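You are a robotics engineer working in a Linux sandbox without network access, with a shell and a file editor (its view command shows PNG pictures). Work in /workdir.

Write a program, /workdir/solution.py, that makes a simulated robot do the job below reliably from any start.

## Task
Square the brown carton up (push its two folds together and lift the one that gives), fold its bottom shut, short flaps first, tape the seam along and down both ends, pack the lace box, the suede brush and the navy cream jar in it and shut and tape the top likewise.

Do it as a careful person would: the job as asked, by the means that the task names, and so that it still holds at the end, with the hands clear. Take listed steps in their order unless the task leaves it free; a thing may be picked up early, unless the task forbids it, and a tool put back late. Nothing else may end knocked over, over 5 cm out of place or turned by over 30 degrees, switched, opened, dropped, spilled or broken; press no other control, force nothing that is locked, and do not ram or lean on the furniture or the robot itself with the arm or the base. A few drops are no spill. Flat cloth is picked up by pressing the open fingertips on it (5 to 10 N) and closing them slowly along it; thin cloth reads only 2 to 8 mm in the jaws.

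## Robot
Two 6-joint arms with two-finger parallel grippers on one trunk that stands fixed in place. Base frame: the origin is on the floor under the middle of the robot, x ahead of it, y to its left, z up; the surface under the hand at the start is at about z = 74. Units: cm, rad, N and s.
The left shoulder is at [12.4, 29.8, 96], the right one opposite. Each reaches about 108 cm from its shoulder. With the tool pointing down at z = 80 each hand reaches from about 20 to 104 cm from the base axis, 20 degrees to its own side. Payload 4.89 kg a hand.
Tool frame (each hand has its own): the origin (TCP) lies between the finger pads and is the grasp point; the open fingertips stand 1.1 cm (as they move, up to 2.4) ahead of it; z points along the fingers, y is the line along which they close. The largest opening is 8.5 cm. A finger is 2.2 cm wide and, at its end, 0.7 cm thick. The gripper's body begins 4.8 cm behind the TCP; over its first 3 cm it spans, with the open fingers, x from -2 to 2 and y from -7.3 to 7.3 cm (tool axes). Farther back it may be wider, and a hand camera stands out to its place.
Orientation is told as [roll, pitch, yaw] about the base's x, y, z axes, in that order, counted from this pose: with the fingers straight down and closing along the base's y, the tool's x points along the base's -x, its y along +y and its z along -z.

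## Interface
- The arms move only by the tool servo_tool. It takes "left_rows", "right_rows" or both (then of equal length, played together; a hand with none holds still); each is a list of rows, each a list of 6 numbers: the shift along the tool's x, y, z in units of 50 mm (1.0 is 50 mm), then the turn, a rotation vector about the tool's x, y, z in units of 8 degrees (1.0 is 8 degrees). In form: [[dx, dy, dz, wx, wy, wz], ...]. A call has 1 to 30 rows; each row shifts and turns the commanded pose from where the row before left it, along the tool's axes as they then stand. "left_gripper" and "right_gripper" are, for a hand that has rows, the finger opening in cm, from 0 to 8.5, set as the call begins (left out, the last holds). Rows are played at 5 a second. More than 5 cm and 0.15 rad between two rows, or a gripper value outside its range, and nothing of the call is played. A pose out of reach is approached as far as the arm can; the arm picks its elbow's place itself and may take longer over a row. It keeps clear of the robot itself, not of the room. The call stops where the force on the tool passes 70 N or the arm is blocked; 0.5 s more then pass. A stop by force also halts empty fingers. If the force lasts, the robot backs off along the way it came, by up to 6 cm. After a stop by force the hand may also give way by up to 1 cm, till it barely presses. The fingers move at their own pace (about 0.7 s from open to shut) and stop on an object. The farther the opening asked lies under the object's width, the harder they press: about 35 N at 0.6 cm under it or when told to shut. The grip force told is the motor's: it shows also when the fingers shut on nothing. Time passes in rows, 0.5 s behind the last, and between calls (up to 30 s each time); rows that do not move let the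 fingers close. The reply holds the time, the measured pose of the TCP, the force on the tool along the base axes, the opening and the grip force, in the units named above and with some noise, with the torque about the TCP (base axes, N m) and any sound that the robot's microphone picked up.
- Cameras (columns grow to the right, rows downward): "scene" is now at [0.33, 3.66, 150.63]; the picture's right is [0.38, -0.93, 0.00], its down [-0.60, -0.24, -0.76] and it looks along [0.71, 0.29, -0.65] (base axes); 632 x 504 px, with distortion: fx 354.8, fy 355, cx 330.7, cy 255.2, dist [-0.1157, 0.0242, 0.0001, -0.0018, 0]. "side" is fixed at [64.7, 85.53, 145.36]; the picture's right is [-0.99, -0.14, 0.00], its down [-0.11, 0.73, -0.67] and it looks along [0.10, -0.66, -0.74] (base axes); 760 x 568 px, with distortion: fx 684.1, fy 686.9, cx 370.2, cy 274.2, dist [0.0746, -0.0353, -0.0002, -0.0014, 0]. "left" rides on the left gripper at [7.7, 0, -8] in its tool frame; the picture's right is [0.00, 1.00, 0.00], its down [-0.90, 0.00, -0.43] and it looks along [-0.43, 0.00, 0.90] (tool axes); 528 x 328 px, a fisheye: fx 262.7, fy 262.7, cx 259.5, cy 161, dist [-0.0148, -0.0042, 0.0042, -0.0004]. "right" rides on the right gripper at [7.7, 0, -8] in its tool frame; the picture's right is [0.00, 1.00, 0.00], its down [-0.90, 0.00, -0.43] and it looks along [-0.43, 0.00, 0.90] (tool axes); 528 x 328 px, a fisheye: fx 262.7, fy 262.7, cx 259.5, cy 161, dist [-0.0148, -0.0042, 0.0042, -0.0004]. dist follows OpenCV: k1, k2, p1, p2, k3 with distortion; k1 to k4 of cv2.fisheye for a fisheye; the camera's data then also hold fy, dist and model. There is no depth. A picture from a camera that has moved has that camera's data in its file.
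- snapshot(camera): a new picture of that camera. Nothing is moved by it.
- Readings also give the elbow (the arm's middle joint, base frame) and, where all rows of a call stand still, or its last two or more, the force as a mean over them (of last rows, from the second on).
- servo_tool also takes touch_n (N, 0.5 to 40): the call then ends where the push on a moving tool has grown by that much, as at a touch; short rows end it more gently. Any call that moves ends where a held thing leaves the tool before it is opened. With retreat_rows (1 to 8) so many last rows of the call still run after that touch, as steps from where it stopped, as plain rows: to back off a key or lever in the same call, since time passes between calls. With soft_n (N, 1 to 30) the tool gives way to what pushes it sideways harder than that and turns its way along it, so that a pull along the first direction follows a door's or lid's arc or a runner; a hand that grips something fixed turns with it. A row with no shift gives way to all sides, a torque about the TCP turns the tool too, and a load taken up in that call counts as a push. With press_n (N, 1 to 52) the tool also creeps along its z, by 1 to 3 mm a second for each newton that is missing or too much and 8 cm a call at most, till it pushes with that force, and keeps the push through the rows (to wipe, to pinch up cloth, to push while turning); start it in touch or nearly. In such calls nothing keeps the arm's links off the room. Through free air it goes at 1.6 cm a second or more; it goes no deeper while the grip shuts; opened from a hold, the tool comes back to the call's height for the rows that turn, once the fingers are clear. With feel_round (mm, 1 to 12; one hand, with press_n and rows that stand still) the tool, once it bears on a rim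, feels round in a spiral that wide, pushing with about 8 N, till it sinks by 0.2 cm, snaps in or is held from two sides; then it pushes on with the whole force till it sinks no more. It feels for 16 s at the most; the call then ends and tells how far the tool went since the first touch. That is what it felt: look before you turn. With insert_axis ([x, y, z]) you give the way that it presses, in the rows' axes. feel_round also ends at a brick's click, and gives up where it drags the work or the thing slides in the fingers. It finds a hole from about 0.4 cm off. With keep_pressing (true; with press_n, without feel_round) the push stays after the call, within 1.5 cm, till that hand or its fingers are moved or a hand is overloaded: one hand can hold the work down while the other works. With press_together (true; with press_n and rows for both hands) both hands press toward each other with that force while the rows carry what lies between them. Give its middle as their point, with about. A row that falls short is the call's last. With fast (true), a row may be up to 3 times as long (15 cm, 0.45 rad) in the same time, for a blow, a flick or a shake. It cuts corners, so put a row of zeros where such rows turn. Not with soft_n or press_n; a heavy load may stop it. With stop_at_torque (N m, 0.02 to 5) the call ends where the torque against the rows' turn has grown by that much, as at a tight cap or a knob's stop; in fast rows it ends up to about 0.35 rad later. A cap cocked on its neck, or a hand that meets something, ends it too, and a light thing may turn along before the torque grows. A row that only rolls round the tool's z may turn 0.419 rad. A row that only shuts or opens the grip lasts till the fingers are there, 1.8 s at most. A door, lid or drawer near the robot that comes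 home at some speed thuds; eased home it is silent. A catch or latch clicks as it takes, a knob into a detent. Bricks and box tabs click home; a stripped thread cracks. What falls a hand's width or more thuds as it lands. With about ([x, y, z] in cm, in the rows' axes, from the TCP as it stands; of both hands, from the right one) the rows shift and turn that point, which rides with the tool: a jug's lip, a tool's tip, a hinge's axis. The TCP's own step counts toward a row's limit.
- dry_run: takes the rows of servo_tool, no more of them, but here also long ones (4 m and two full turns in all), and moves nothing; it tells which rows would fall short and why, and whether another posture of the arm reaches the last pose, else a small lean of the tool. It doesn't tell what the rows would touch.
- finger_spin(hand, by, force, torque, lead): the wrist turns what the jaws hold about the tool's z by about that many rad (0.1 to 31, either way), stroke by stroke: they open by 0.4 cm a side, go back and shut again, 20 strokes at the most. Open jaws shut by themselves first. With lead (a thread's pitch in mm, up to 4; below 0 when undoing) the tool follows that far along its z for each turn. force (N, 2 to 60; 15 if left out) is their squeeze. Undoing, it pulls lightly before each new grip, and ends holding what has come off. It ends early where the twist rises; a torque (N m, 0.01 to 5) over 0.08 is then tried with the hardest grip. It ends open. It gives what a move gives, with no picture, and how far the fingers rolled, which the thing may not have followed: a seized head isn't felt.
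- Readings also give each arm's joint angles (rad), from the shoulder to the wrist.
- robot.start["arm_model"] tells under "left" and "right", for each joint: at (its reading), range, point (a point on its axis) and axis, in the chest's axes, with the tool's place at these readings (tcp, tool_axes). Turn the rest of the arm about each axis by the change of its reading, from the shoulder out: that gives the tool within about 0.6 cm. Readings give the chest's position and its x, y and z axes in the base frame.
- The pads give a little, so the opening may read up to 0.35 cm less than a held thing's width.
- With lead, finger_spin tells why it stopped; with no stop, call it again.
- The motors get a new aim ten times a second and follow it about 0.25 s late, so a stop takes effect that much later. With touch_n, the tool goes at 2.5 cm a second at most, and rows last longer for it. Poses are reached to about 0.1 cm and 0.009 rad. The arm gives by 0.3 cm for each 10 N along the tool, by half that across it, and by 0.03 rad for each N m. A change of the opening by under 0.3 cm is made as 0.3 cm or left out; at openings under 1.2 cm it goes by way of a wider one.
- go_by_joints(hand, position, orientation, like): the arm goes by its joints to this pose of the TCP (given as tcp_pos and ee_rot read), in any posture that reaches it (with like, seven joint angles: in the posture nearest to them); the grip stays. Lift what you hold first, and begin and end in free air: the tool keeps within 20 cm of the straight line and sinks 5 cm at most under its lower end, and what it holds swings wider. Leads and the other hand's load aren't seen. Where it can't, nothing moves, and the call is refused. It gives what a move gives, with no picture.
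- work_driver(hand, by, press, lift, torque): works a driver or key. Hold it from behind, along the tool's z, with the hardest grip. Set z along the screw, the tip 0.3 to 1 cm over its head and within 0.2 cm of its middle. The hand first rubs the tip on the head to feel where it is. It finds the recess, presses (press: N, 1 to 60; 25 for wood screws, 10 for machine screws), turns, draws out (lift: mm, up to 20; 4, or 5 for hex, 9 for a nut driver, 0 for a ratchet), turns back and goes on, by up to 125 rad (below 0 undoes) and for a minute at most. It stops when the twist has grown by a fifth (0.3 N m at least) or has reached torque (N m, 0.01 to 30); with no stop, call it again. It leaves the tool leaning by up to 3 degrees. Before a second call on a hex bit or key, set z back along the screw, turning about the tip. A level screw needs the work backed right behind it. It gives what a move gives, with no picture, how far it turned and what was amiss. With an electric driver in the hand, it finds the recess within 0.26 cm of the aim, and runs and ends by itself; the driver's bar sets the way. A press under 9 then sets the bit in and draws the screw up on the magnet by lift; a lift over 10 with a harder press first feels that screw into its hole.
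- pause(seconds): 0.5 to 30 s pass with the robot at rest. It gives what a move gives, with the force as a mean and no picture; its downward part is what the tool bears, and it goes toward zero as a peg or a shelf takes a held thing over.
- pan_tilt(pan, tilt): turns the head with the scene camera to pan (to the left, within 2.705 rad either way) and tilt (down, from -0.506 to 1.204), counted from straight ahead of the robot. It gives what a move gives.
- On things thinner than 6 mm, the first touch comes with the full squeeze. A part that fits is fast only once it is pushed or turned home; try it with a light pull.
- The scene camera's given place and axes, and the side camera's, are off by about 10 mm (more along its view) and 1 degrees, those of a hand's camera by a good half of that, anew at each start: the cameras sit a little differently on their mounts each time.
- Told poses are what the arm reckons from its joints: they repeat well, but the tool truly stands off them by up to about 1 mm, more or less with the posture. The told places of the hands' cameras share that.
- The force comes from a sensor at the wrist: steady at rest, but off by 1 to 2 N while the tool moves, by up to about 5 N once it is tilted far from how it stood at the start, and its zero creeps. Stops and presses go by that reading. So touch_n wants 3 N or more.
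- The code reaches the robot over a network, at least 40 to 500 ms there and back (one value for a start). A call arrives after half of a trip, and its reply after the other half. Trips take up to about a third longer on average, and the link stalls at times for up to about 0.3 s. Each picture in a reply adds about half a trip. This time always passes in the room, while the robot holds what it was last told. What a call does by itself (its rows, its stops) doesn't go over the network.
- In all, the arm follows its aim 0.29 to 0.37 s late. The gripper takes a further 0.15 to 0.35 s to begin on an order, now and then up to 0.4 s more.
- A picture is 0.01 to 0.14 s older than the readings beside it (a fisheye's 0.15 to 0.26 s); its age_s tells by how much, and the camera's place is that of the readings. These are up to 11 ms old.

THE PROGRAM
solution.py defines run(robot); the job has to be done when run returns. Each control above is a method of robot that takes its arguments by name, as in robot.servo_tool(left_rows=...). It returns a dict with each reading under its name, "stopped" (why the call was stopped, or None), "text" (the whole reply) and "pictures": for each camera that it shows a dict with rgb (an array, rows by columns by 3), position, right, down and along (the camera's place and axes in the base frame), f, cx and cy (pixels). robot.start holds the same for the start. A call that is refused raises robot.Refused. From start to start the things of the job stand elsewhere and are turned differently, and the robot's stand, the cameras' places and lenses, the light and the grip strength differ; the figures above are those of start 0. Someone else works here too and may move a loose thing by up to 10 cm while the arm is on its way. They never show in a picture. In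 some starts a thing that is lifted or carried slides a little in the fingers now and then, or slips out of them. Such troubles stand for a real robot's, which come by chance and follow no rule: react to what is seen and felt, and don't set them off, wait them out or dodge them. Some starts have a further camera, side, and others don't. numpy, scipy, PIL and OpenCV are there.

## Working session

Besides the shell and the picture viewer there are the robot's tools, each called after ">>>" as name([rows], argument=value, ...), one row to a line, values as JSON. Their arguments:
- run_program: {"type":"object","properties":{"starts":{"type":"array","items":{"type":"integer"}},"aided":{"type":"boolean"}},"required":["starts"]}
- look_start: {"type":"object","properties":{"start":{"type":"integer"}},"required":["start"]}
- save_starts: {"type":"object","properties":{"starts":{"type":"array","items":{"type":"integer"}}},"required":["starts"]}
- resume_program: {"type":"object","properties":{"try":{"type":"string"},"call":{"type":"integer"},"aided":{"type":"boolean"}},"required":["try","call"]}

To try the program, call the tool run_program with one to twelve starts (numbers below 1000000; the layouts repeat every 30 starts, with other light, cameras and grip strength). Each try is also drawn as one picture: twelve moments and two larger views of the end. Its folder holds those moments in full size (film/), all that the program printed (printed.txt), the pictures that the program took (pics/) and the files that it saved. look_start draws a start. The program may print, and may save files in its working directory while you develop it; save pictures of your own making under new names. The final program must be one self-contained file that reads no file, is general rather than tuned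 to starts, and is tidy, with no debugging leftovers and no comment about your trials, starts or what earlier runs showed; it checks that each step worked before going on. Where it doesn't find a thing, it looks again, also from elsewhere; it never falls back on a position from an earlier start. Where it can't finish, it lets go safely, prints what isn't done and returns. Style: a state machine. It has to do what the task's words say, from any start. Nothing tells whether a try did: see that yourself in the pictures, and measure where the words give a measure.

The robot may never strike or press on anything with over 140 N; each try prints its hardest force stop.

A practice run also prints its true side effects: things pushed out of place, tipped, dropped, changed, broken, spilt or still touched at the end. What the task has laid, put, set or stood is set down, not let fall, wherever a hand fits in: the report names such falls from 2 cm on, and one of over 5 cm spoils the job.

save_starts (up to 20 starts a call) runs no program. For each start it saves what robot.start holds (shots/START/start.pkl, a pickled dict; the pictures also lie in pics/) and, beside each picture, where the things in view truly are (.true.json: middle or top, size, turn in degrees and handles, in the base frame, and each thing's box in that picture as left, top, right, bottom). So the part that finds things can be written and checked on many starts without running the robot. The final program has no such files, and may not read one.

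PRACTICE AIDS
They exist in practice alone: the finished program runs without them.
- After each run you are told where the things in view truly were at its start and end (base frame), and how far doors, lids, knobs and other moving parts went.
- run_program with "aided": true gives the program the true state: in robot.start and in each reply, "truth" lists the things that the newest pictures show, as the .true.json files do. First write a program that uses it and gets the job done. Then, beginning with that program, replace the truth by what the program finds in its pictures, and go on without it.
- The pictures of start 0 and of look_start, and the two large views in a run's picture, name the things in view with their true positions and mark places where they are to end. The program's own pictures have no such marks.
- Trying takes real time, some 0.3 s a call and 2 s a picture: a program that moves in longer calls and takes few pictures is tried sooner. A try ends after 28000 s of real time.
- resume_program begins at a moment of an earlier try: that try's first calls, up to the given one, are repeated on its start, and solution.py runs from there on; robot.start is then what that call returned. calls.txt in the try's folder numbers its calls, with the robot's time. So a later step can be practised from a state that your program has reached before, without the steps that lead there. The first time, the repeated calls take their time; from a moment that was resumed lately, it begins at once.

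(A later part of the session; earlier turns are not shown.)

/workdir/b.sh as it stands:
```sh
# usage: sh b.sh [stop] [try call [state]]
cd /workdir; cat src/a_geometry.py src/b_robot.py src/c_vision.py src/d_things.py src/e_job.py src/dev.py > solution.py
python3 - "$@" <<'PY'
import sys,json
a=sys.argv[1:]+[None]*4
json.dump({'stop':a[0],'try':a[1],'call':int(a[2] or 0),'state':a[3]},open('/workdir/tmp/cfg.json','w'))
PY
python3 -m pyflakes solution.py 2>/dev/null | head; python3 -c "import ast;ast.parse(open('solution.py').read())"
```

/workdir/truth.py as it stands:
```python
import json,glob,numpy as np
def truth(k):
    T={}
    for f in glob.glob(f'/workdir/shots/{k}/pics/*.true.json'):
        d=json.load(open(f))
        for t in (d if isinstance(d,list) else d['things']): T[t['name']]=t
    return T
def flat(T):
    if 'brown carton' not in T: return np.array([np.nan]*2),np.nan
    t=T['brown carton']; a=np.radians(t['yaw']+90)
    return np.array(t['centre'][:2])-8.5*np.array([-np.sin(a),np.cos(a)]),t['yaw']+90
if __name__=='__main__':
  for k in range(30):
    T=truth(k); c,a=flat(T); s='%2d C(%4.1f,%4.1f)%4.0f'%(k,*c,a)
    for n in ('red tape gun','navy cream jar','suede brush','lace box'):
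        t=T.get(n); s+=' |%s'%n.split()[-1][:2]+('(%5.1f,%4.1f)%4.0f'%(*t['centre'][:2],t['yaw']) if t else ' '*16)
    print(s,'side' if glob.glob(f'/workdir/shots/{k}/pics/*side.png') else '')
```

```bash
cd /workdir && cat src/b_robot.py src/d_things.py src/dev.py
```

```text
# ---------------------------------------------------------------- robot

# A thing in the fingers: the opening on it, balls that fill it (in the tool's axes) and where it belongs.
Hold = namedtuple('Hold', 'name width balls pose opening headroom')


class Rig:
    """The robot's controls in terms of poses, and travel that keeps clear of known things."""

    def __init__(self, robot, obstacles):
        self.robot = robot
        self.obstacles = obstacles
        self.reply = robot.start
        self.aim = {hand: self.pose(hand) for hand in SIDE}
        self.held = dict.fromkeys(SIDE)
        self.heard = set()

    def pose(self, hand):
        turn = Rotation.from_euler('xyz', self.reply[hand + '_ee_rot']).as_matrix()
        return np.array(self.reply[hand + '_tcp_pos'], float), turn @ DOWN

    def force(self, hand):
        return np.array(self.reply[hand + '_contact_force'], float)

    def opening(self, hand):
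        return self.reply[hand + '_opening']

    def lost(self, hand):
        hold, stop = self.held[hand], self.reply['stopped'] or ''
        return bool(hold) and (self.opening(hand) < hold.width - 0.5 or f'({hand} hand): the held thing left' in stop)

    def sync(self, *hands):
        """Counts further moves from where the hands are."""
        for hand in hands:
            self.aim[hand] = self.pose(hand)

    def play(self, paths, grip=None, **options):
        """Runs the hands through lists of poses. Tells whether a touch that was asked for ended it."""
        count = max(map(len, paths.values()))
        for first in range(0, count, 30):
            call = {hand + '_gripper': float(opening) for hand, opening in (grip or {}).items()}
            for hand, path in paths.items():
                rows = call[hand + '_rows'] = []
                for index in range(first, min(count, first + 30)):
                    (p, axes), goal = self.aim[hand], path[min(index, len(path) - 1)]
                    turn = Rotation.from_matrix(axes.T @ goal[1]).as_rotvec(degrees=True)
                    rows.append(np.r_[axes.T @ (goal[0] - p) / 5, turn / 8].tolist())
                    self.aim[hand] = goal
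            try:
                self.reply = self.robot.servo_tool(**call, **options)
            except self.robot.Refused as refusal:
                self.sync(*paths)
                raise Trouble(f'a move was refused: {refusal}')
            text, stop = self.reply['text'], self.reply['stopped']
            self.heard.update(line for line in text.split('\n') if 'heard' in line)
            for hand in filter(self.lost, paths):
                raise Trouble(f'the {self.held[hand].name} has slipped out of the fingers')
            if stop or 'as far as the arm can' in text:
                self.sync(*paths)
                if stop and 'held thing left' in stop:  # only card that the open fingers were pressing on
                    row = first + int(re.search(r'\d+', stop)[0])
                    return self.move(**{hand: path[row:] or path[-1:] for hand, path in paths.items()}, grip=grip, **options)
                if stop and 'touch_n' in options:
                    return True
                raise Trouble(f'a move ended early: {stop or "out of reach"}')
        return False

    def move(self, left=None, right=None, step=4.0, turn=7.5, rest=0, grip=None, **options):
        """Takes each hand along straight lines through one pose or a list of them, both in step."""
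        goals = {hand: [self.aim[hand]] + (goal if isinstance(goal, list) else [goal])
                 for hand, goal in (('left', left), ('right', right)) if goal is not None}
        paths = {hand: [] for hand in goals}
        for leg in range(1, max(map(len, goals.values()))):
            legs = {}
            for hand, way in goals.items():
                (p0, r0), (p1, r1) = (way[min(index, len(way) - 1)] for index in (leg - 1, leg))
                legs[hand] = p0, r0, p1 - p0, Rotation.from_matrix(r1 @ r0.T).as_rotvec()
            rows = max(1, *(math.ceil(max(np.linalg.norm(shift) / step, np.linalg.norm(np.degrees(spin)) / turn))
                            for _, _, shift, spin in legs.values()))
            for hand, (p0, r0, shift, spin) in legs.items():
                paths[hand] += [(p0 + shift * part, cv2.Rodrigues(spin * part)[0] @ r0)
                                for part in np.arange(1, rows + 1) / rows]
        return self.play({hand: path + path[-1:] * rest for hand, path in paths.items()}, grip, **options)

    def grip(self, hand, opening):
        self.play({hand: [self.aim[hand]]}, {hand: opening})

    def feel(self, hand):
        """The force on a hand at rest."""
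        self.play({hand: [self.aim[hand]] * 3})
        return self.force(hand)

    def press(self, hand, direction, force, reach, zero=None):
        """Moves a hand along a direction till it pushes with about that force; returns the unloaded reading."""
        zero = self.feel(hand) if zero is None else zero
        give = 0.04 + 0.1 * bool(self.held[hand]) * (1 - (direction @ self.aim[hand][1][:, 2]) ** 2)
        gone = 0.0
        while gone < reach:
            missing = force - (zero - self.force(hand)) @ direction
            if abs(missing) < 0.2 * force:
                return zero
            step = float(np.clip(missing * give, -0.8, 0.8))
            self.move(**{hand: shifted(self.aim[hand], *(step * direction))}, rest=3)
            gone += abs(step)
        raise Trouble(f'the {hand} hand does not find the surface that it should press on')

    def balls(self, hand, opening=None):
        balls = hand_balls(self.opening(hand) if opening is None else opening)
        return np.vstack([balls, self.held[hand].balls]) if self.held[hand] else balls

    def clearance(self, hand, q, balls, blocks=None):
        """For each row of joint angles, how far the arm stays off the blocks (or else off everything known)."""
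        centres, radii = arm_balls(hand, q, balls)
        gaps = [block.distance(centres) for block in (self.obstacles() if blocks is None else blocks)]
        if blocks is None:
            other = 'left' if hand == 'right' else 'right'
            theirs, sizes = arm_balls(other, joints(other, [self.aim[other]], None), self.balls(other))
            apart = np.linalg.norm(centres[:, :, None] - theirs[0], axis=-1) - sizes
            gaps += [centres[..., 2] - TABLE, apart.min(-1) - 1]
        return (np.min(gaps, axis=0) - radii).min(-1)

    def clearances(self, hand, ways, opening, blocks, spare):
        """For equally long lists of poses, how far the empty arm stays off the blocks; -inf out of reach."""
        q = joints(hand, [pose for way in ways for pose in way], spare).reshape(len(ways), -1, 6)
        gaps, reached = np.full(len(ways), -np.inf), ~np.isnan(q).any((1, 2))
        if reached.any():
            along = self.clearance(hand, q[reached].reshape(-1, 6), hand_balls(opening), blocks)
            gaps[reached] = along.reshape(reached.sum(), -1).min(1)
        return gaps

    def route(self, hand, goal, balls):
        """Rows of joint angles along a short, clear way to the goal."""
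        start, end = joints(hand, [self.aim[hand]], None)[0], joints(hand, [goal], 0)[0]
        if np.isnan(end).any():
            raise Trouble(f'the {hand} hand cannot reach {goal[0].round()}')
        ends = self.clearance(hand, np.array([start, end]), balls)
        weight = vec(70, 70, 50, 25, 25, 25)

        def lengths(way):
            return np.r_[0, np.cumsum(np.linalg.norm(np.diff(way, axis=0) * weight, axis=1) + 1e-6)]

        def above(pose, q):
            lifted = joints(hand, [shifted(pose, -back, 0, up) for back, up in ((0, 9), (0, 18), (3, 18))])
            raised = [q + (0, -lift, fold, 0, 0, 0) for lift, fold in ((0.08, 0), (0.18, 0), (0.3, 0.1), (0.45, 0.45))]
            return raised + list(lifted[~np.isnan(lifted).any(1)])

        firsts, lasts = above(self.aim[hand], start), above(goal, end)
        detours = np.random.default_rng(0).normal((0, -0.3, 0.3, 0, 0, 0), (0.35, 0.2, 0.3, 0.2, 0.2, 0.5), (60, 6))
        ways = [[start, end]] + [[start, first, last, end] for first in firsts for last in lasts]
        ways += [[start, firsts[0], start + (end - start) * part + detour, lasts[0], end]
                 for detour in detours for part in (0.1, 0.5)]
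        best, best_margin = None, -1.0
        for way in sorted(map(np.array, ways), key=lambda way: lengths(way)[-1]):
            if way[:, 2].min() < min(0.3, start[2], end[2]) or way[:, 2].max() > 2.7 or np.abs(way[:, 5]).max() > 3.06:
                continue
            marks = lengths(way)
            gone = np.linspace(0, marks[-1], int(marks[-1] / 1.5) + 2)
            q = np.column_stack([np.interp(gone, marks, column) for column in way.T])
            wanted = np.minimum(3.0, np.minimum(ends[0] + 0.15 * gone, ends[1] + 0.15 * gone[::-1]) - 0.3)
            margin = (self.clearance(hand, q, balls) - wanted).min()
            if self.held[hand]:  # a load is not swung back over the table's edge
                x = links(hand, q)[0][:, 0]
                margin = min(margin, (x.min() - min(x[0], x[-1]) + 2) / 20)
            if margin > best_margin:
                best, best_margin = q, margin
            if margin >= 0:
                break
        if best is None:
            raise Trouble(f'the {hand} hand finds no clear way to {goal[0].round()}')
        return best

    def travel(self, hand, goal, opening=None):
        """Takes a hand through free air to the goal."""
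        self.sync(hand)
        widest = max(self.opening(hand), opening or 0)
        tcp, axes, _ = links(hand, self.route(hand, goal, self.balls(hand, widest)))
        step = 3.0 if self.held[hand] else 4.5
        turns = Rotation.from_matrix(axes[1:] @ axes[:-1].transpose(0, 2, 1)).magnitude()
        effort = np.r_[0, np.cumsum(np.maximum(np.linalg.norm(np.diff(tcp, axis=0), axis=1) / step, turns / 0.14))]
        keep = [0]
        for index in range(1, len(effort) - 1):
            if effort[index + 1] - effort[keep[-1]] > 1:
                keep.append(index)
        path = [(tcp[index], axes[index]) for index in keep[1:]] + [goal]
        self.move(**{hand: path}, step=4.8, turn=8.3, rest=1, grip=None if opening is None else {hand: opening})
        self.sync(hand)

    def picture(self, hand):
        return View(self.robot.snapshot(camera=hand)['pictures'][hand], hand, self.pose(hand), self.opening(hand))


CAMERA_AT = vec(7.7, 0, -8)
CAMERA_AXES = rot(EY, -25.5) @ rot(EZ, 90)


def viewpoint(target, distance, slant, bearing, spin):
    """The pose from which the hand's camera sees the target clear of the fingers.

    The camera stands off by `slant` from the vertical toward `bearing`; at spin 0 it is on the robot's side.
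    """
    lean = rot(rot(EZ, bearing) @ EY, slant)
    axes = lean @ rot(EZ, spin) @ DOWN @ rot(EY, 17)
    return target + distance * lean @ EZ - axes @ CAMERA_AT, axes


# ---------------------------------------------------------------- the things of the job

# The carton's extent in x, y and z in each stance, and the x and z of the middle of its walls.
STANCES = {'flat': (27.2, 40.9, 1.4, 0.0, 0.7),
           'squared': (27.2, 24.6, 17.6, 0.0, 8.8),
           'bottom open': (17.6, 24.6, 27.2, 0.0, 13.6),
           'bottom half shut': (17.6, 24.6, 27.2, 0.0, 13.6),
           'bottom shut': (17.6, 24.6, 18.9, 0.0, 13.6),
           'on its side': (18.9, 24.6, 17.6, 4.15, 8.8),
           'top open': (17.6, 24.6, 18.9, 0.0, 5.3),
           'top half shut': (17.6, 24.6, 18.9, 0.0, 5.3),
           'top shut': (17.6, 24.6, 10.6, 0.0, 5.3)}
HALF_WALL, FLAP = 5.1, 8.5


def carton_shape(stance):
    length, width, height = STANCES[stance][:3]
    outline = oblong('brown', length, width, 0.0, height)
    if stance == 'flat':
        y = outline.points[:, 1]
        return [outline._replace(low=np.interp(y, [-20.5, -3.5], [0.6, 0]), high=np.interp(y, [3.5, 20.5], [1.4, 0.8]))]
    if 'half shut' in stance:  # only the long flaps stand up
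        return [outline._replace(high=height - FLAP * np.abs(outline.normals[:, 1]), tolerance=0.8)]
    return [outline._replace(tolerance=0.5 if 'shut' in stance else 1.0)]


def walls(carton):
    return [Block(*carton.at(x, y)[:2], carton.yaw, length, width, carton.height) for side in (1, -1)
            for x, y, length, width in ((8.7 * side, 0, 0.4, 24.6), (0, 12.2 * side, 17.6, 0.4))]


def lying_jar(contrast):
    outline = oblong(contrast, 4.8, 4.2, 0.0, 4.8)
    curved = np.abs(outline.normals[:, 0]) > 0
    return outline._replace(low=np.where(curved, 2.4, 0.5), high=np.where(curved, 2.4, 4.3))


# `lies` are the ways in which an item may lie and be seen; the first is the usual one on the table.
# `slot` is its place in the carton: clear of the short flaps' swing, with room for the hand over it.
# There the hand is turned by `spin` and tilted by `tilt` about the line along which it closes.
Item = namedtuple('Item', 'lies slot spin tilt')
Lie = namedtuple('Lie', 'size shape yaws least_support', defaults=[range(0, 180, 12), 0.55])
BOX = [Lie((8.5, width, height), [oblong('green', 8.5, width, 0.0, height)], least_support=least)
       for width, height, least in ((4.2, 2.6, 0.55), (2.6, 4.2, 0.7))]
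BRUSH = [Lie((10.0, 3.6, 4.0), [oblong(tint, 10.1, 3.7, low, 3.8)], least_support=least)
         for tint, low, least in (('brown', 1.5, 0.55), ('browner', 0.5, 0.65), ('lighter', 2.0, 0.52))]
JAR = [Lie((4.8, 4.8, 4.2), [disc('navy', 2.05, 4.2, 4.2)], [0]),
       *(Lie((4.8, 4.5, 4.8), [lying_jar(contrast)], least_support=0.72) for contrast in ('bluer', 'purpler')),
       *(Lie((4.8, 4.8, 4.2), [disc(contrast, 2.4, 0.3, 4.2)], [0], 0.72) for contrast in ('bluer', 'purpler'))]
ITEMS = {'lace box': Item(BOX, (2.2, 4.2), 0, 0), 'suede brush': Item(BRUSH, (2.2, -1.55), 0, 0),
         'navy cream jar': Item(JAR, (-5.1, 2.3), 162, -22)}


def earlier_items(name):
    return list(ITEMS)[:list(ITEMS).index(name)]


# The tape gun as it lies, in its own axes: x from handle to nose, z up from the table.
GUN = 'tape gun'
GUN_SHAPE = [oblong('red', 12.4, 2.2, 1.3, 4.5, (-9.15, -1.8)), disc('red', 3.6, 5.3, 5.3, (3.8, 1.0))]
GUN_LIE = Lie((30.7, 12.5, 5.8), GUN_SHAPE, range(-60, 61, 6))
GUN_GRIP, GUN_ROLLER = vec(-8.5, -1.8, 2.9), vec(14.15, -5.05, 2.9)
GUN_TOOL = rot(EY, -45) @ DOWN @ rot(EZ, 180)
GUN_BALLS = np.array([(x, -1.8, 2.9, 2.0) for x in (-13.5, -10, -6.5, -3)] + [(14, -4.5, 2.9, 2.8), (11, -2.5, 2.9, 2.8)]
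                     + [(3.8 + 3 * cos(a), 1 + 3 * sin(a), 2.9, 2.8) for a in range(0, 360, 60)])
GUN_MARKS = np.array([(x, y, 4.4) for x in np.arange(-4.8, -1.8, 0.06) for y in np.arange(-2.2, -1.35, 0.1)]
                     + [(3.8 + r * cos(a), 1 + r * sin(a), 5.3) for r in np.arange(2.4, 4.7, 0.15) for a in range(60, 301, 4)])


def in_hand(points):
    """Points of the gun in the axes of the tool that holds it."""
    return (points[:, :3] - GUN_GRIP) @ GUN_TOOL


def gun_blocks(gun):
    return [Block(*gun.at(-9.35, -1.8)[:2], gun.yaw, 12.0, 2.2, 4.6), Block(*gun.at(6, 0)[:2], gun.yaw, 18.7, 12.5, 5.8)]


def surroundings(edge, mat):
    """Blocks to keep out of, laid out from the table's front edge and the mat's left edge."""
    card, shoe_stand = region(edge + 43, 160, -90, mat + 56, 32), region(edge + 39, 160, -90, mat - 3, 22)
    cloth, kit = region(edge + 12, edge + 35, -90, mat - 4.5, 4.5), region(edge, 160, -90, mat - 36, 14)
    wall, door_handle = region(-50, 160, mat + 95, 150, 150), region(edge - 12, edge + 3, mat + 89, 150, 33)
    return [card, shoe_stand, cloth, kit, wall, door_handle]


def work_place(edge, mat):
    """Where the carton stands to be worked on: at the table's edge, in reach of both arms and off the wall."""
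    x = edge + 10.5
    return vec(x, min(mat + 34, 32, math.sqrt(97.5 ** 2 - (x - SHOULDER[0]) ** 2) - SHOULDER[1]))


# ---------------------------------------------------------------- poses of the hands

def fingertip(point, axes):
    """Shut fingers whose lowest edge is at the point."""
    return point - axes @ vec(-1.1 * np.clip(8 * axes[2, 0], -1, 1), 0, ahead(0)), axes


def two_fingers(hand, point, tilt, turn=np.eye(3)):
    """Open fingers side by side, camera outward, that touch an end of the carton at the point."""
    axes = turn @ rot(EX, -SIDE[hand] * tilt) @ rot(EZ, -SIDE[hand] * 90) @ DOWN
    return point - axes @ vec(-1.1, 0, ahead(6)), axes


def one_jaw(point, roll):
    """The right hand, wide open and rolled, with the tip of its lower finger at the point."""
    axes = rot(EX, roll) @ DOWN
    return point - axes @ vec(0, -4.25, ahead(8.5)), axes


def on_corner(hinge, angle, roll, pitch, squeeze=0.4):
    """The right hand, wide open, with a finger on each of the two walls that meet at the rising fold."""
    wall, normal = vec(0, -cos(angle), sin(angle)), vec(0, -sin(angle), -cos(angle))
    axes = rot(EX, roll) @ rot(EY, -pitch) @ DOWN
    lower, upper = (axes @ vec(1.1, y, ahead(8.5)) for y in (-4.25, 4.25))
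    fold = hinge + 17 * wall
    place = np.linalg.solve([normal, EZ, EX], [normal @ (fold - lower) + 0.35, fold[2] + 0.35 - upper[2], fold[0] - lower[0]])
    return place - squeeze * wall, axes


def on_flap(hinge, inward, angle, radius, axes):
    """Shut fingers on the outer face of a flap that is folded in by the angle."""
    along, normal = EZ * cos(angle) + inward * sin(angle), EZ * sin(angle) - inward * cos(angle)
    off = 0.2 + 1.1 * abs(normal @ axes[:, 0]) + 0.7 * abs(normal @ axes[:, 1])
    return hinge + radius * along + off * normal - ahead(0) * axes[:, 2], axes


def pointing(azimuth, dip):
    """Tool axes that point toward the azimuth and down by the dip, with the camera on top."""
    return rot(EZ, azimuth) @ rot(EY, dip - 90) @ rot(EZ, 180) @ DOWN


def on_item(block, spin, tilt, base):
    """The pose that holds an item which lies on something as thick as the base."""
    axes = rot(EZ, block.yaw + spin) @ rot(EY, tilt) @ DOWN
    low = ahead(block.width) * cos(tilt) + 1.1 * abs(sin(tilt))
    return block.at(z=base + min(1.3, block.height - 2.1) + low), axes


# ================= dev hooks
import builtins, pickle, os, sys, json, time, traceback
_LOG = open('log.txt', 'w'); _TR = open('trace.txt', 'w')
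def print(*a):
    builtins.print(*a, file=_LOG); _LOG.flush(); builtins.print('##', *a, file=_TR); _TR.flush()
def note(*a):
    builtins.print('   #', *a, file=_TR); _TR.flush()
np.set_printoptions(precision=2, suppress=True, linewidth=200)
STATES = globals().get('STATES') or 'survey align gather square stand short_flaps long_flaps take_gun tape return_gun inspect lay_over set_upright pack finish'.split()
CFG = json.load(open('/workdir/tmp/cfg.json'))
def _f(v, n=1): return '(' + ','.join('%.*f' % (n, x) for x in v) + ')'
class Spy:
    def __init__(s, robot, n=0):
        s.r = robot; s.start = robot.start; s.Refused = robot.Refused; s.n = n; s.last = robot.start; s.truth = {}; s.shots = open('shots.pkl', 'wb'); s.state = ''
    def brief(s):
        out = []
        for k, t in s.truth.items():
            if 'now' in t: out.append(''.join(w[0] for w in k.split()[2:]) + '%.0f' % t['now'])
        return ' '.join(sorted(out))
    def __getattr__(s, name):
        f = getattr(s.r, name)
        def call(**kw):
            st = [fr for fr in traceback.extract_stack()[:-1] if fr.name not in ('play', 'move', 'work', 'run', 'wrapped') and 'solution' in fr.filename]
            who = '>'.join('%s:%d' % (fr.name, fr.lineno) for fr in st[-3:])
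            rep = f(**kw); s.n += 1
            tr = rep.get('truth')
            if tr:
                if isinstance(tr, dict): tr = tr.get('things', tr)
                for t in tr: s.truth[t['name']] = t
            if name == 'snapshot':
                h = kw['camera']; p = dict(rep['pictures'][h]); p['rgb'] = cv2.imencode('.png', np.asarray(p['rgb']))[1]
                pickle.dump(dict(pic=p, hand=h, n=s.n, truth=tr, state=s.state, who=who, **({'p': s.last[h + '_tcp_pos'], 'rot': s.last[h + '_ee_rot'], 'o': s.last[h + '_opening']} if h in SIDE else {})), s.shots); s.shots.flush()
                builtins.print(s.n, who, 'PIC', h, s.brief(), *['%s%s%.0f/%s' % (t['name'].split()[-1], _f(t.get('centre', t.get('top'))), t['yaw'], t.get('tilt', '')) for t in tr or [] if t['name'] in (*ITEMS, 'red tape gun', 'brown carton inside')], file=_TR)
            else:
                s.last = rep
                hs = [h for h in SIDE if h + '_rows' in kw]; hs += [h for h in SIDE if h not in hs and np.linalg.norm(rep[h + '_contact_force']) > 4]
                txt = ' '.join('%s%s F%s o%.1f' % (h[0].upper(), _f(rep[h + '_tcp_pos']), _f(rep[h + '_contact_force']), rep[h + '_opening']) for h in hs)
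                extra = [l for l in rep['text'].split('\n') if 'heard' in l or 'as far as' in l or 'left the' in l]
                builtins.print(s.n, 't%.0f' % rep.get('clock', 0), who, len(kw.get(hs[0] + '_rows', [])) if hs else name, txt, ('STOP ' + str(rep['stopped'])[:70]) if rep['stopped'] else '', *extra, file=_TR)
            _TR.flush()
            return rep
        return call
def _dump(job, state, spy):
    d = {k: v for k, v in job.__dict__.items() if k not in ('rig', 'view', 'gun_view') and not callable(v)}
    def plain(v):
        if isinstance(v, Block): return ('Block', tuple(v))
        if isinstance(v, dict) and not isinstance(v, Counter): return {k: plain(x) for k, x in v.items()}
        if isinstance(v, list): return [plain(x) for x in v]
        if isinstance(v, tuple) and hasattr(v, '_fields'): return (type(v).__name__, tuple(v))
        return v
    pickle.dump((state, plain(d), job.rig.aim, plain(job.rig.held), {k: v for k, v in spy.last.items() if k not in ('pictures', 'truth')}), open('job_%d.pkl' % spy.n, 'wb'))
def _load(v):
    if isinstance(v, tuple) and len(v) == 2 and isinstance(v[0], str) and v[0] in globals() and isinstance(v[1], tuple): return globals()[v[0]](*v[1])
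    if isinstance(v, dict) and not isinstance(v, Counter): return {k: _load(x) for k, x in v.items()}
    if isinstance(v, list): return [_load(x) for x in v]
    return v
class _Stop(Exception): pass
def run(robot):
    resumed = bool(CFG['try']) and robot.start['clock'] > 0
    spy = Spy(robot, CFG['call'] if resumed else 0)
    state = 'survey'
    if resumed:
        state, d, aim, load, last = pickle.load(open('/workdir/runs/%s/job_%d.pkl' % (CFG['try'], CFG['call']), 'rb'))
        spy.start = spy.last = last
    job = Job(spy)
    if resumed:
        job.__dict__.update(_load(d)); job.rig.held = _load(load); job.rig.aim = aim; state = CFG.get('state') or state
    for name in STATES:
        def wrapped(fn=getattr(job, name), name=name):
            _dump(job, name, spy); spy.state = name
            print('[%d t%.0f cpu%.0f] %s' % (spy.n, spy.last.get('clock', 0), time.process_time(), name), job.stance, _f(job.carton[:3]) if job.carton else '', spy.brief())
            if name + ':' + job.end == CFG.get('stop') or name == CFG.get('stop'): raise _Stop
            return fn()
        setattr(job, name, wrapped)
    try:
        work(job, state)
    except _Stop:
        pass
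    except Exception:
        print(traceback.format_exc())
    print('[%d t%.0f] end' % (spy.n, spy.last.get('clock', 0)), spy.brief())
```

```bash
cd /workdir && time python3 mock.py 14,16,29 2>&1 | grep -v carton | tail -40
```

```text
14 E 58.7 st [69.2 32. ] ali ali rel(jar)[85.2 18.   0. ][1s] squ sta sho lon tak tap ret ins lay set pac pac pac pac sho lon tak tap ret ins fin calls 227 rows 2480 10s
16 E 63.7 st [74.2 27.7] ali ali rel(jar)[91.7 20.   0. ][1s] rel(box)[90.2 10.  90. ][1s] squ sta sho lon tak tap ret ins lay set pac pac pac pac sho lon tak tap ret ins fin calls 243 rows 2665 14s
29 E 63.7 st [74.2 27.7] ali ali rel(brush)[85.7  4.  30. ][0s] rel(box)-[0s] pul(box)[ 95.3   8.7 100. ][3s] rel(box)[91.7 14.   0. ][1s] squ sta sho lon tak tap ret ins lay set pac pac pac pac sho lon tak tap ret ins fin calls 255 rows 2805 15s
real	0m38.898s
user	0m38.234s
sys	0m0.840s
```

```bash
cd /workdir && sh b.sh
```

```text
(no output)
```

>>> run_program(starts=[11,16,29,14], aided=true)

```text
start 11: the program ran to its end; ended at 931 s after 380 calls; force stops 0; side effects: none; picture: runs/048_start11/film.png
truly, at the start (base frame, cm): brown carton middle [80.9, 38.4, 74.2], turned -92.0 degrees; lace box middle [98.2, 5.4, 75.4], turned -124.0 degrees; brown carton inside top [76.5, 38.6, 82.8], turned -92.0 degrees; suede brush middle [85.7, 2.2, 76.1], turned -70.0 degrees; navy cream jar middle [73.8, 6.8, 76.1], turned 59.0 degrees; brown carton right bottom flap middle [71.2, 18.3, 74.5], turned to -0.0 degrees (shut 90.0, open 0.0); brown carton left bottom flap middle [72.1, 42.3, 74.9], turned to 0.0 degrees (shut 90.0, open 0.0); brown carton back bottom flap middle [70.9, 21.8, 75.2], turned to 0.0 degrees (shut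 90.0, open 0.0); brown carton front bottom flap middle [71.6, 38.8, 74.2], turned to 0.0 degrees (shut 90.0, open 0.0); polishing cloth middle [81.1, -15.9, 76.1], its own corners [[75.2, -8.9, 74.2], [73.0, -18.5, 74.2], [88.2, -16.1, 74.2], [86.5, -4.6, 74.3]], 30% lying open; brown carton back wall middle [80.3, 21.4, 75.2], turned to 178.0 degrees (shut 90.0, open 0.0)
truly, at the end (base frame, cm): brown carton middle [77.5, 31.4, 79.2], turned -89.0 degrees; lace box middle [71.0, 35.8, 76.0], turned 2.0 degrees; brown carton inside top [68.8, 31.2, 74.8], turned -89.0 degrees; suede brush middle [71.1, 30.0, 76.4], turned 1.0 degrees; navy cream jar middle [64.0, 33.3, 76.7], turned 79.0 degrees; brown carton left top flap middle [68.6, 39.2, 83.9], turned to 90.0 degrees (shut 90.0, open 0.0); brown carton back top flap middle [64.5, 31.4, 84.3], turned to 90.2 degrees (shut 90.0, open 0.0); brown carton left wall middle [68.6, 43.5, 79.2], turned to 90.9 degrees (shut 90.0, open 0.0); brown carton back wall middle [60.1, 31.4, 79.2], turned to 89.1 degrees (shut 90.0, open 0.0); brown carton front top flap middle [73.2, 31.3, 84.3], turned to 90.1 degrees (shut 90.0, open 0.0); brown carton left bottom flap middle [68.6, 39.2, 74.5], turned to 89.7 degrees (shut 90.0, open 0.0); brown cream jar middle [67.4, -43.6, 76.9], turned 0.0 degrees; brown carton back bottom flap middle [64.5, 31.4, 74.2], turned to 90.0 degrees (shut 90.0, open 0.0); brown carton right top flap middle [69.0, 23.5, 83.9], turned to 90.0 degrees (shut 90.0, open 0.0)
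truly, parts that move: brown carton right bottom flap turns from 90 (shut) to 0 (open) degrees: -0 at the start, -0 to 164 on the way, 89.7 at the end; brown carton left bottom flap turns from 90 (shut) to 0 (open) degrees: 0 at the start, 0 to 156.1 on the way, 89.7 at the end; brown carton back bottom flap turns from 90 (shut) to 0 (open) degrees: 0 at the start, 0 to 90.3 on the way, 90 at the end; brown carton front bottom flap turns from 90 (shut) to 0 (open) degrees: 0 at the start, 0 to 90.3 on the way, 90 at the end; brown carton back wall turns from 90 (shut) to 0 (open) degrees: 178 at the start, 45 to 178 on the way, 89.1 at the end; brown carton back top flap turns from 90 (shut) to 0 (open) degrees: 0 at the start, -0.2 to 90.3 on the way, 90.2 at the end; brown carton left wall turns from 90 (shut) to 0 (open) degrees: 2 at the start, 2 to 135 on the way, 90.9 at the end; brown carton front top flap turns from 90 (shut) to 0 (open) degrees: 0 at the start, -0.5 to 90.3 on the way, 90.1 at the end

start 16: the program ran to its end; ended at 897 s after 347 calls; force stops 0; side effects: none; picture: runs/048_start16/film.png
truly, at the start (base frame, cm): brown carton middle [72.7, 33.6, 74.2], turned -85.0 degrees; lace box middle [95.6, 11.2, 75.3], turned -142.0 degrees; brown carton inside top [68.3, 33.2, 82.8], turned -85.0 degrees; suede brush middle [80.8, -0.1, 76.0], turned 142.0 degrees; navy cream jar middle [67.1, 0.3, 76.1], turned -147.0 degrees; brown carton left bottom flap middle [63.5, 36.3, 74.9], turned to 0.0 degrees (shut 90.0, open 0.0); brown carton front bottom flap middle [63.4, 32.7, 74.2], turned to 0.0 degrees (shut 90.0, open 0.0); brown carton right bottom flap middle [65.6, 12.4, 74.5], turned to -0.0 degrees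 (shut 90.0, open 0.0); brown carton left wall middle [72.4, 37.1, 74.9], turned to 2.0 degrees (shut 90.0, open 0.0); brown carton back bottom flap middle [64.9, 15.8, 75.2], turned to 0.0 degrees (shut 90.0, open 0.0); polishing cloth middle [86.1, -20.9, 76.1], its own corners [[80.2, -13.9, 74.2], [78.0, -23.5, 74.2], [93.2, -21.1, 74.2], [91.5, -9.6, 74.3]], 30% lying open; brown carton back wall middle [74.3, 16.7, 75.2], turned to 178.0 degrees (shut 90.0, open 0.0); brown carton left top flap middle [81.4, 37.9, 74.9], turned to 0.0 degrees (shut 90.0, open 0.0); brown carton front top flap middle [82.1, 34.4, 74.2], turned to 0.0 degrees (shut 90.0, open 0.0)
truly, at the end (base frame, cm): brown carton middle [82.0, 26.7, 79.2], turned -90.0 degrees; lace box middle [75.7, 31.2, 76.0], turned -179.0 degrees; brown carton inside top [73.3, 26.7, 74.8], turned -90.0 degrees; suede brush middle [75.4, 25.5, 76.4], turned 179.0 degrees; navy cream jar middle [68.5, 28.8, 76.7], turned -122.0 degrees; brown carton left top flap middle [73.3, 34.7, 83.9], turned to 90.0 degrees (shut 90.0, open 0.0); brown carton back top flap middle [69.0, 26.9, 84.3], turned to 90.2 degrees (shut 90.0, open 0.0); brown carton left wall middle [73.3, 39.0, 79.2], turned to 90.5 degrees (shut 90.0, open 0.0); brown carton back wall middle [64.6, 26.9, 79.2], turned to 89.5 degrees (shut 90.0, open 0.0)
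truly, parts that move: brown carton left bottom flap turns from 90 (shut) to 0 (open) degrees: 0 at the start, 0 to 163 on the way, 89.7 at the end; brown carton front bottom flap turns from 90 (shut) to 0 (open) degrees: 0 at the start, -1.5 to 90.3 on the way, 90 at the end; brown carton right bottom flap turns from 90 (shut) to 0 (open) degrees: -0 at the start, -0 to 157.6 on the way, 89.7 at the end; brown carton left wall turns from 90 (shut) to 0 (open) degrees: 2 at the start, 2 to 135 on the way, 90.5 at the end; brown carton back bottom flap turns from 90 (shut) to 0 (open) degrees: 0 at the start, -1.5 to 90.3 on the way, 90 at the end; brown carton back wall turns from 90 (shut) to 0 (open) degrees: 178 at the start, 45 to 178 on the way, 89.5 at the end; brown carton left top flap turns from 90 (shut) to 0 (open) degrees: 0 at the start, 0 to 161.2 on the way, 90 at the end; brown carton front top flap turns from 90 (shut) to 0 (open) degrees: 0 at the start, -1.7 to 90.3 on the way, 90.2 at the end

start 29: the program ran to its end; ended at 967 s after 391 calls; force stops 0; side effects: none; picture: runs/048_start29/film.png
truly, at the start (base frame, cm): lace box middle [103.0, 2.3, 75.3], turned 100.0 degrees; brown carton inside top [79.8, 29.8, 82.8], turned -113.0 degrees; suede brush middle [94.0, -0.7, 76.1], turned -116.0 degrees; navy cream jar middle [71.5, -1.5, 76.1], turned 98.0 degrees; brown carton right bottom flap middle [67.8, 12.6, 74.5], turned to -0.0 degrees (shut 90.0, open 0.0); brown carton back bottom flap middle [68.7, 16.0, 75.2], turned to 0.0 degrees (shut 90.0, open 0.0); brown carton left bottom flap middle [77.0, 34.8, 74.9], turned to 0.0 degrees (shut 90.0, open 0.0); brown carton back wall middle [77.4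, 12.4, 75.2], turned to 178.0 degrees (shut 90.0, open 0.0); brown carton front bottom flap middle [75.3, 31.7, 74.2], turned to 0.0 degrees (shut 90.0, open 0.0); polishing cloth middle [86.1, -20.9, 76.1], its own corners [[80.2, -13.9, 74.2], [78.0, -23.5, 74.2], [93.2, -21.1, 74.2], [91.5, -9.6, 74.3]], 30% lying open; brown carton back top flap middle [86.1, 8.8, 75.2], turned to 0.0 degrees (shut 90.0, open 0.0)
truly, at the end (base frame, cm): brown carton middle [82.4, 26.4, 79.3], turned -89.0 degrees; lace box middle [76.2, 30.8, 76.0], turned 1.0 degrees; brown carton inside top [73.8, 26.3, 74.8], turned -89.0 degrees; suede brush middle [76.1, 25.0, 76.4], turned -180.0 degrees; navy cream jar middle [68.9, 28.5, 76.7], turned 124.0 degrees; brown carton left top flap middle [73.6, 34.3, 83.9], turned to 89.9 degrees (shut 90.0, open 0.0); brown carton left wall middle [73.6, 38.6, 79.2], turned to 90.5 degrees (shut 90.0, open 0.0); brown carton back top flap middle [69.4, 26.4, 84.3], turned to 90.1 degrees (shut 90.0, open 0.0); brown carton back wall middle [65.1, 26.4, 79.2], turned to 89.5 degrees (shut 90.0, open 0.0)
truly, parts that move: brown carton right bottom flap turns from 90 (shut) to 0 (open) degrees: -0 at the start, -0 to 163 on the way, 89.7 at the end; brown carton back bottom flap turns from 90 (shut) to 0 (open) degrees: 0 at the start, -1 to 90.3 on the way, 90 at the end; brown carton left bottom flap turns from 90 (shut) to 0 (open) degrees: 0 at the start, 0 to 158.9 on the way, 89.7 at the end; brown carton back wall turns from 90 (shut) to 0 (open) degrees: 178 at the start, 45 to 178 on the way, 89.5 at the end; brown carton front bottom flap turns from 90 (shut) to 0 (open) degrees: 0 at the start, -1.5 to 90.2 on the way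, 90 at the end; brown carton back top flap turns from 90 (shut) to 0 (open) degrees: 0 at the start, -0.2 to 90.3 on the way, 90.1 at the end; brown carton left wall turns from 90 (shut) to 0 (open) degrees: 2 at the start, 2 to 135 on the way, 90.5 at the end; brown carton front top flap turns from 90 (shut) to 0 (open) degrees: 0 at the start, -1.4 to 90.3 on the way, 90.1 at the end

start 14: the program ran to its end; ended at 997 s after 432 calls; force stops 0; side effects: none; picture: runs/048_start14/film.png
truly, at the start (base frame, cm): brown carton middle [71.0, 41.3, 74.2], turned -88.0 degrees; lace box middle [93.3, 17.9, 75.3], turned -83.0 degrees; brown carton inside top [66.6, 41.1, 82.8], turned -88.0 degrees; suede brush middle [80.5, 6.8, 76.0], turned 52.0 degrees; navy cream jar middle [64.4, 8.8, 76.1], turned -64.0 degrees; brown carton left bottom flap middle [61.9, 44.5, 74.9], turned to 0.0 degrees (shut 90.0, open 0.0); brown carton front bottom flap middle [61.7, 40.9, 74.2], turned to 0.0 degrees (shut 90.0, open 0.0); brown carton left wall middle [70.9, 44.8, 74.9], turned to 2.0 degrees (shut 90.0, open 0.0); brown carton right bottom flap middle [62.8, 20.5, 74.5], turned to -0.0 degrees (shut 90.0, open 0.0); brown carton back bottom flap middle [62.3, 24.0, 75.2], turned to 0.0 degrees (shut 90.0, open 0.0); polishing cloth middle [81.1, -15.9, 76.1], its own corners [[75.2, -8.9, 74.2], [73.0, -18.5, 74.2], [88.2, -16.1, 74.2], [86.5, -4.6, 74.3]], 30% lying open; brown carton back wall middle [71.6, 24.3, 75.2], turned to 178.0 degrees (shut 90.0, open 0.0)
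truly, at the end (base frame, cm): brown carton middle [57.9, 33.7, 87.6], turned -53.0 degrees; lace box middle [93.3, 17.9, 75.3], turned -83.0 degrees; brown carton inside top [64.9, 38.9, 92.1], turned -53.0 degrees; suede brush middle [80.5, 6.8, 76.0], turned 52.0 degrees; navy cream jar middle [65.9, 3.9, 76.1], turned -19.0 degrees; brown carton left bottom flap middle [60.1, 45.5, 92.3], turned to 89.7 degrees (shut 90.0, open 0.0); brown carton left wall middle [57.3, 48.9, 87.6], turned to 91.7 degrees (shut 90.0, open 0.0); brown carton front bottom flap middle [61.4, 36.3, 92.8], turned to 89.5 degrees (shut 90.0, open 0.0); brown carton back bottom flap middle [68.0, 42.0, 92.9], turned to 87.9 degrees (shut 90.0, open 0.0); brown carton left top flap middle [57.3, 48.9, 78.7], turned to -1.4 degrees (shut 90.0, open 0.0); brown carton back wall middle [71.5, 44.6, 87.6], turned to 88.3 degrees (shut 90.0, open 0.0); brown carton right bottom flap middle [69.3, 32.8, 92.3], turned to 89.7 degrees (shut 90.0, open 0.0); brown carton front top flap middle [58.0, 33.7, 78.3], turned to 0.7 degrees (shut 90.0, open 0.0); brown carton back top flap middle [71.5, 44.6, 78.3], turned to -1.4 degrees (shut 90.0, open 0.0); brown carton right wall middle [72.1, 29.4, 87.6], turned to 91.7 degrees (shut 90.0, open 0.0); brown cream jar middle [67.4, -43.6, 76.9], turned 0.0 degrees
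truly, parts that move: brown carton left bottom flap turns from 90 (shut) to 0 (open) degrees: 0 at the start, 0 to 158.5 on the way, 89.7 at the end; brown carton front bottom flap turns from 90 (shut) to 0 (open) degrees: 0 at the start, -1.5 to 90.3 on the way, 89.5 at the end; brown carton left wall turns from 90 (shut) to 0 (open) degrees: 2 at the start, 2 to 135 on the way, 91.7 at the end; brown carton right bottom flap turns from 90 (shut) to 0 (open) degrees: -0 at the start, -0 to 162.9 on the way, 89.7 at the end; brown carton back bottom flap turns from 90 (shut) to 0 (open) degrees: 0 at the start, -1.5 to 90.3 on the way, 87.9 at the end; brown carton back wall turns from 90 (shut) to 0 (open) degrees: 178 at the start, 45 to 178 on the way, 88.3 at the end; brown carton back top flap turns from 90 (shut) to 0 (open) degrees: 0 at the start, -1.5 to 3.6 on the way, -1.4 at the end; brown carton front top flap turns from 90 (shut) to 0 (open) degrees: 0 at the start, -1.9 to 1 on the way, 0.7 at the end
```

```bash
cd /workdir; for s in 11 16 29; do echo == $s; grep -v '^\[' runs/048_start$s/log.txt; done; cat runs/048_start14/log.txt | cut -c1-200
```

```text
== 11
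pack: the lace box has slipped out of the fingers
All done.
== 16
All done.
== 29
return_gun: the tape gun has slipped out of the fingers
All done.
[0 t0 cpu0] survey None  
[18 t46 cpu7] align flat (71.4,32.8,1.8) bbf0 btf0 bw178 fbf0 ftf0 lbf0 ltf0 lw2 rbf-0
[34 t88 cpu8] align flat (63.2,35.0,0.0) bbf0 btf0 bw178 fbf0 ftf0 lbf0 ltf0 lw2 rbf-0
[36 t91 cpu9] gather flat (63.6,34.9,1.0) bbf0 btf0 bw178 fbf0 ftf0 lbf0 ltf0 lw2 rbf-0
[49 t118 cpu10] gather flat (63.6,34.9,1.0) bbf0 btf0 bw178 fbf0 ftf0 lbf0 ltf0 lw2 rbf-0 rtf-0 rw2
[49 t118 cpu10] square flat (63.6,34.9,1.0) bbf0 btf0 bw178 fbf0 ftf0 lbf0 ltf0 lw2 rbf-0 rtf-0 rw2
[67 t168 cpu11] stand squared (63.4,29.0,4.4) bbf0 btf0 bw98 fbf0 ftf0 lbf0 ltf0 lw82 rbf-0 rtf-0 rw82
[77 t197 cpu12] short_flaps bottom open (69.2,32.0,0.0) bbf0 btf0 bw91 fbf0 ftf0 lbf0 ltf0 lw89 rbf-0 rtf-0 rw89
[83 t218 cpu12] long_flaps bottom open (69.4,31.9,-0.1) bbf-1 btf0 bw92 fbf-2 ftf1 lbf96 ltf0 lw88 rbf96 rtf-0 rw88
[98 t260 cpu13] take_gun bottom shut (69.4,32.3,-2.9) bbf90 btf3 bw88 fbf88 ftf-2 lbf90 ltf0 lw92 rbf90 rtf-0 rw92
[109 t284 cpu14] tape bottom shut (70.7,32.2,2.4) -0 bbf90 btf3 bw88 fbf88 ftf-1 lbf90 ltf0 lw92 rbf90 rtf-0 rw92
tape: the left hand does not find the surface that it should press on
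[169 t409 cpu15] take_gun bottom shut (70.7,32.2,2.4) -0 bbf90 btf1 bw88 fbf90 ftf1 lbf90 ltf0 lw92 rbf90 rtf-0 rw92
[180 t430 cpu16] tape bottom shut (70.4,31.8,2.0) -0 bbf90 btf1 bw88 fbf90 ftf0 lbf90 ltf0 lw92 rbf90 rtf-0 rw92
tape: the left hand does not find the surface that it should press on
[206 t493 cpu18] take_gun bottom shut (70.4,31.8,2.0) -0 bbf90 btf1 bw88 fbf90 ftf0 lbf90 ltf0 lw92 rbf90 rtf-0 rw92
[217 t514 cpu19] tape bottom shut (69.9,34.5,6.3) -0 bbf89 btf1 bw88 fbf90 ftf0 lbf90 ltf0 lw92 rbf90 rtf-0 rw92
tape: the left hand does not find the surface that it should press on
[242 t573 cpu22] take_gun bottom shut (69.9,34.5,6.3) -0 bbf89 btf1 bw88 fbf90 ftf1 lbf90 ltf0 lw92 rbf90 rtf-0 rw92
[253 t593 cpu23] tape bottom shut (69.0,37.4,10.1) -0 bbf89 btf1 bw88 fbf90 ftf1 lbf90 ltf0 lw92 rbf90 rtf-0 rw92
tape: the left hand does not find the surface that it should press on
[277 t651 cpu25] take_gun bottom shut (69.0,37.4,10.1) -0 bbf88 btf1 bw88 fbf90 ftf0 lbf90 ltf0 lw92 rbf90 rtf-0 rw92
[288 t671 cpu26] tape bottom shut (67.1,40.2,16.5) -0 bbf88 btf1 bw88 fbf90 ftf0 lbf90 ltf0 lw92 rbf90 rtf-0 rw92
tape: the left hand does not find the surface that it should press on
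take_gun: a move ended early: stopped in row 14 (left hand): the arm was blocked; the commanded pose is now the measured one
[317 t742 cpu29] take_gun bottom shut (67.1,40.2,16.5) -0 bbf88 btf1 bw88 fbf90 ftf-1 lbf90 ltf-1 lw92 rbf90 rtf-0 rw92
[328 t764 cpu30] tape bottom shut (66.2,40.8,24.1) -0 bbf88 btf1 bw88 fbf90 ftf-0 lbf90 ltf-1 lw92 rbf90 rtf-0 rw92
tape: the tape gun has turned in the fingers
[336 t787 cpu33] take_gun bottom shut (66.2,40.8,24.1) -0 bbf88 btf1 bw88 fbf90 ftf-0 lbf90 ltf-1 lw92 rbf90 rtf-0 rw92
[347 t809 cpu34] tape bottom shut (66.3,40.7,23.8) -0 bbf88 btf1 bw88 fbf90 ftf-0 lbf90 ltf-1 lw92 rbf90 rtf-0 rw92
tape: the left hand does not find the surface that it should press on
take_gun: a move ended early: stopped in row 3 (left hand): the arm was blocked (forearm on something outside); the commanded pose is now the measured one
[375 t870 cpu38] take_gun bottom shut (66.3,40.7,23.8) -0 bbf88 btf-1 bw88 fbf90 ftf1 lbf90 ltf-1 lw92 rbf90 rtf-0 rw92
[386 t890 cpu39] tape bottom shut (66.0,39.8,33.2) -0 bbf88 btf-1 bw88 fbf90 ftf1 lbf90 ltf-1 lw92 rbf90 rtf-0 rw92
tape: the left hand does not find the surface that it should press on
[410 t944 cpu41] take_gun bottom shut (66.0,39.8,33.2) -0 bbf88 btf-2 bw88 fbf90 ftf1 lbf90 ltf-1 lw92 rbf90 rtf-0 rw92
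[421 t969 cpu42] finish bottom shut (64.7,39.4,36.9) -0 bbf88 btf-2 bw88 fbf90 ftf1 lbf90 ltf-1 lw92 rbf90 rtf-0 rw92
Not done: fold the bottom shut, tape the bottom, pack the lace box, pack the suede brush, pack the navy cream jar, fold the top shut, tape the top
[432 t997] end -0 bbf88 btf-1 bw88 fbf90 ftf1 lbf90 ltf-1 lw92 rbf90 rtf-0 rw92
```

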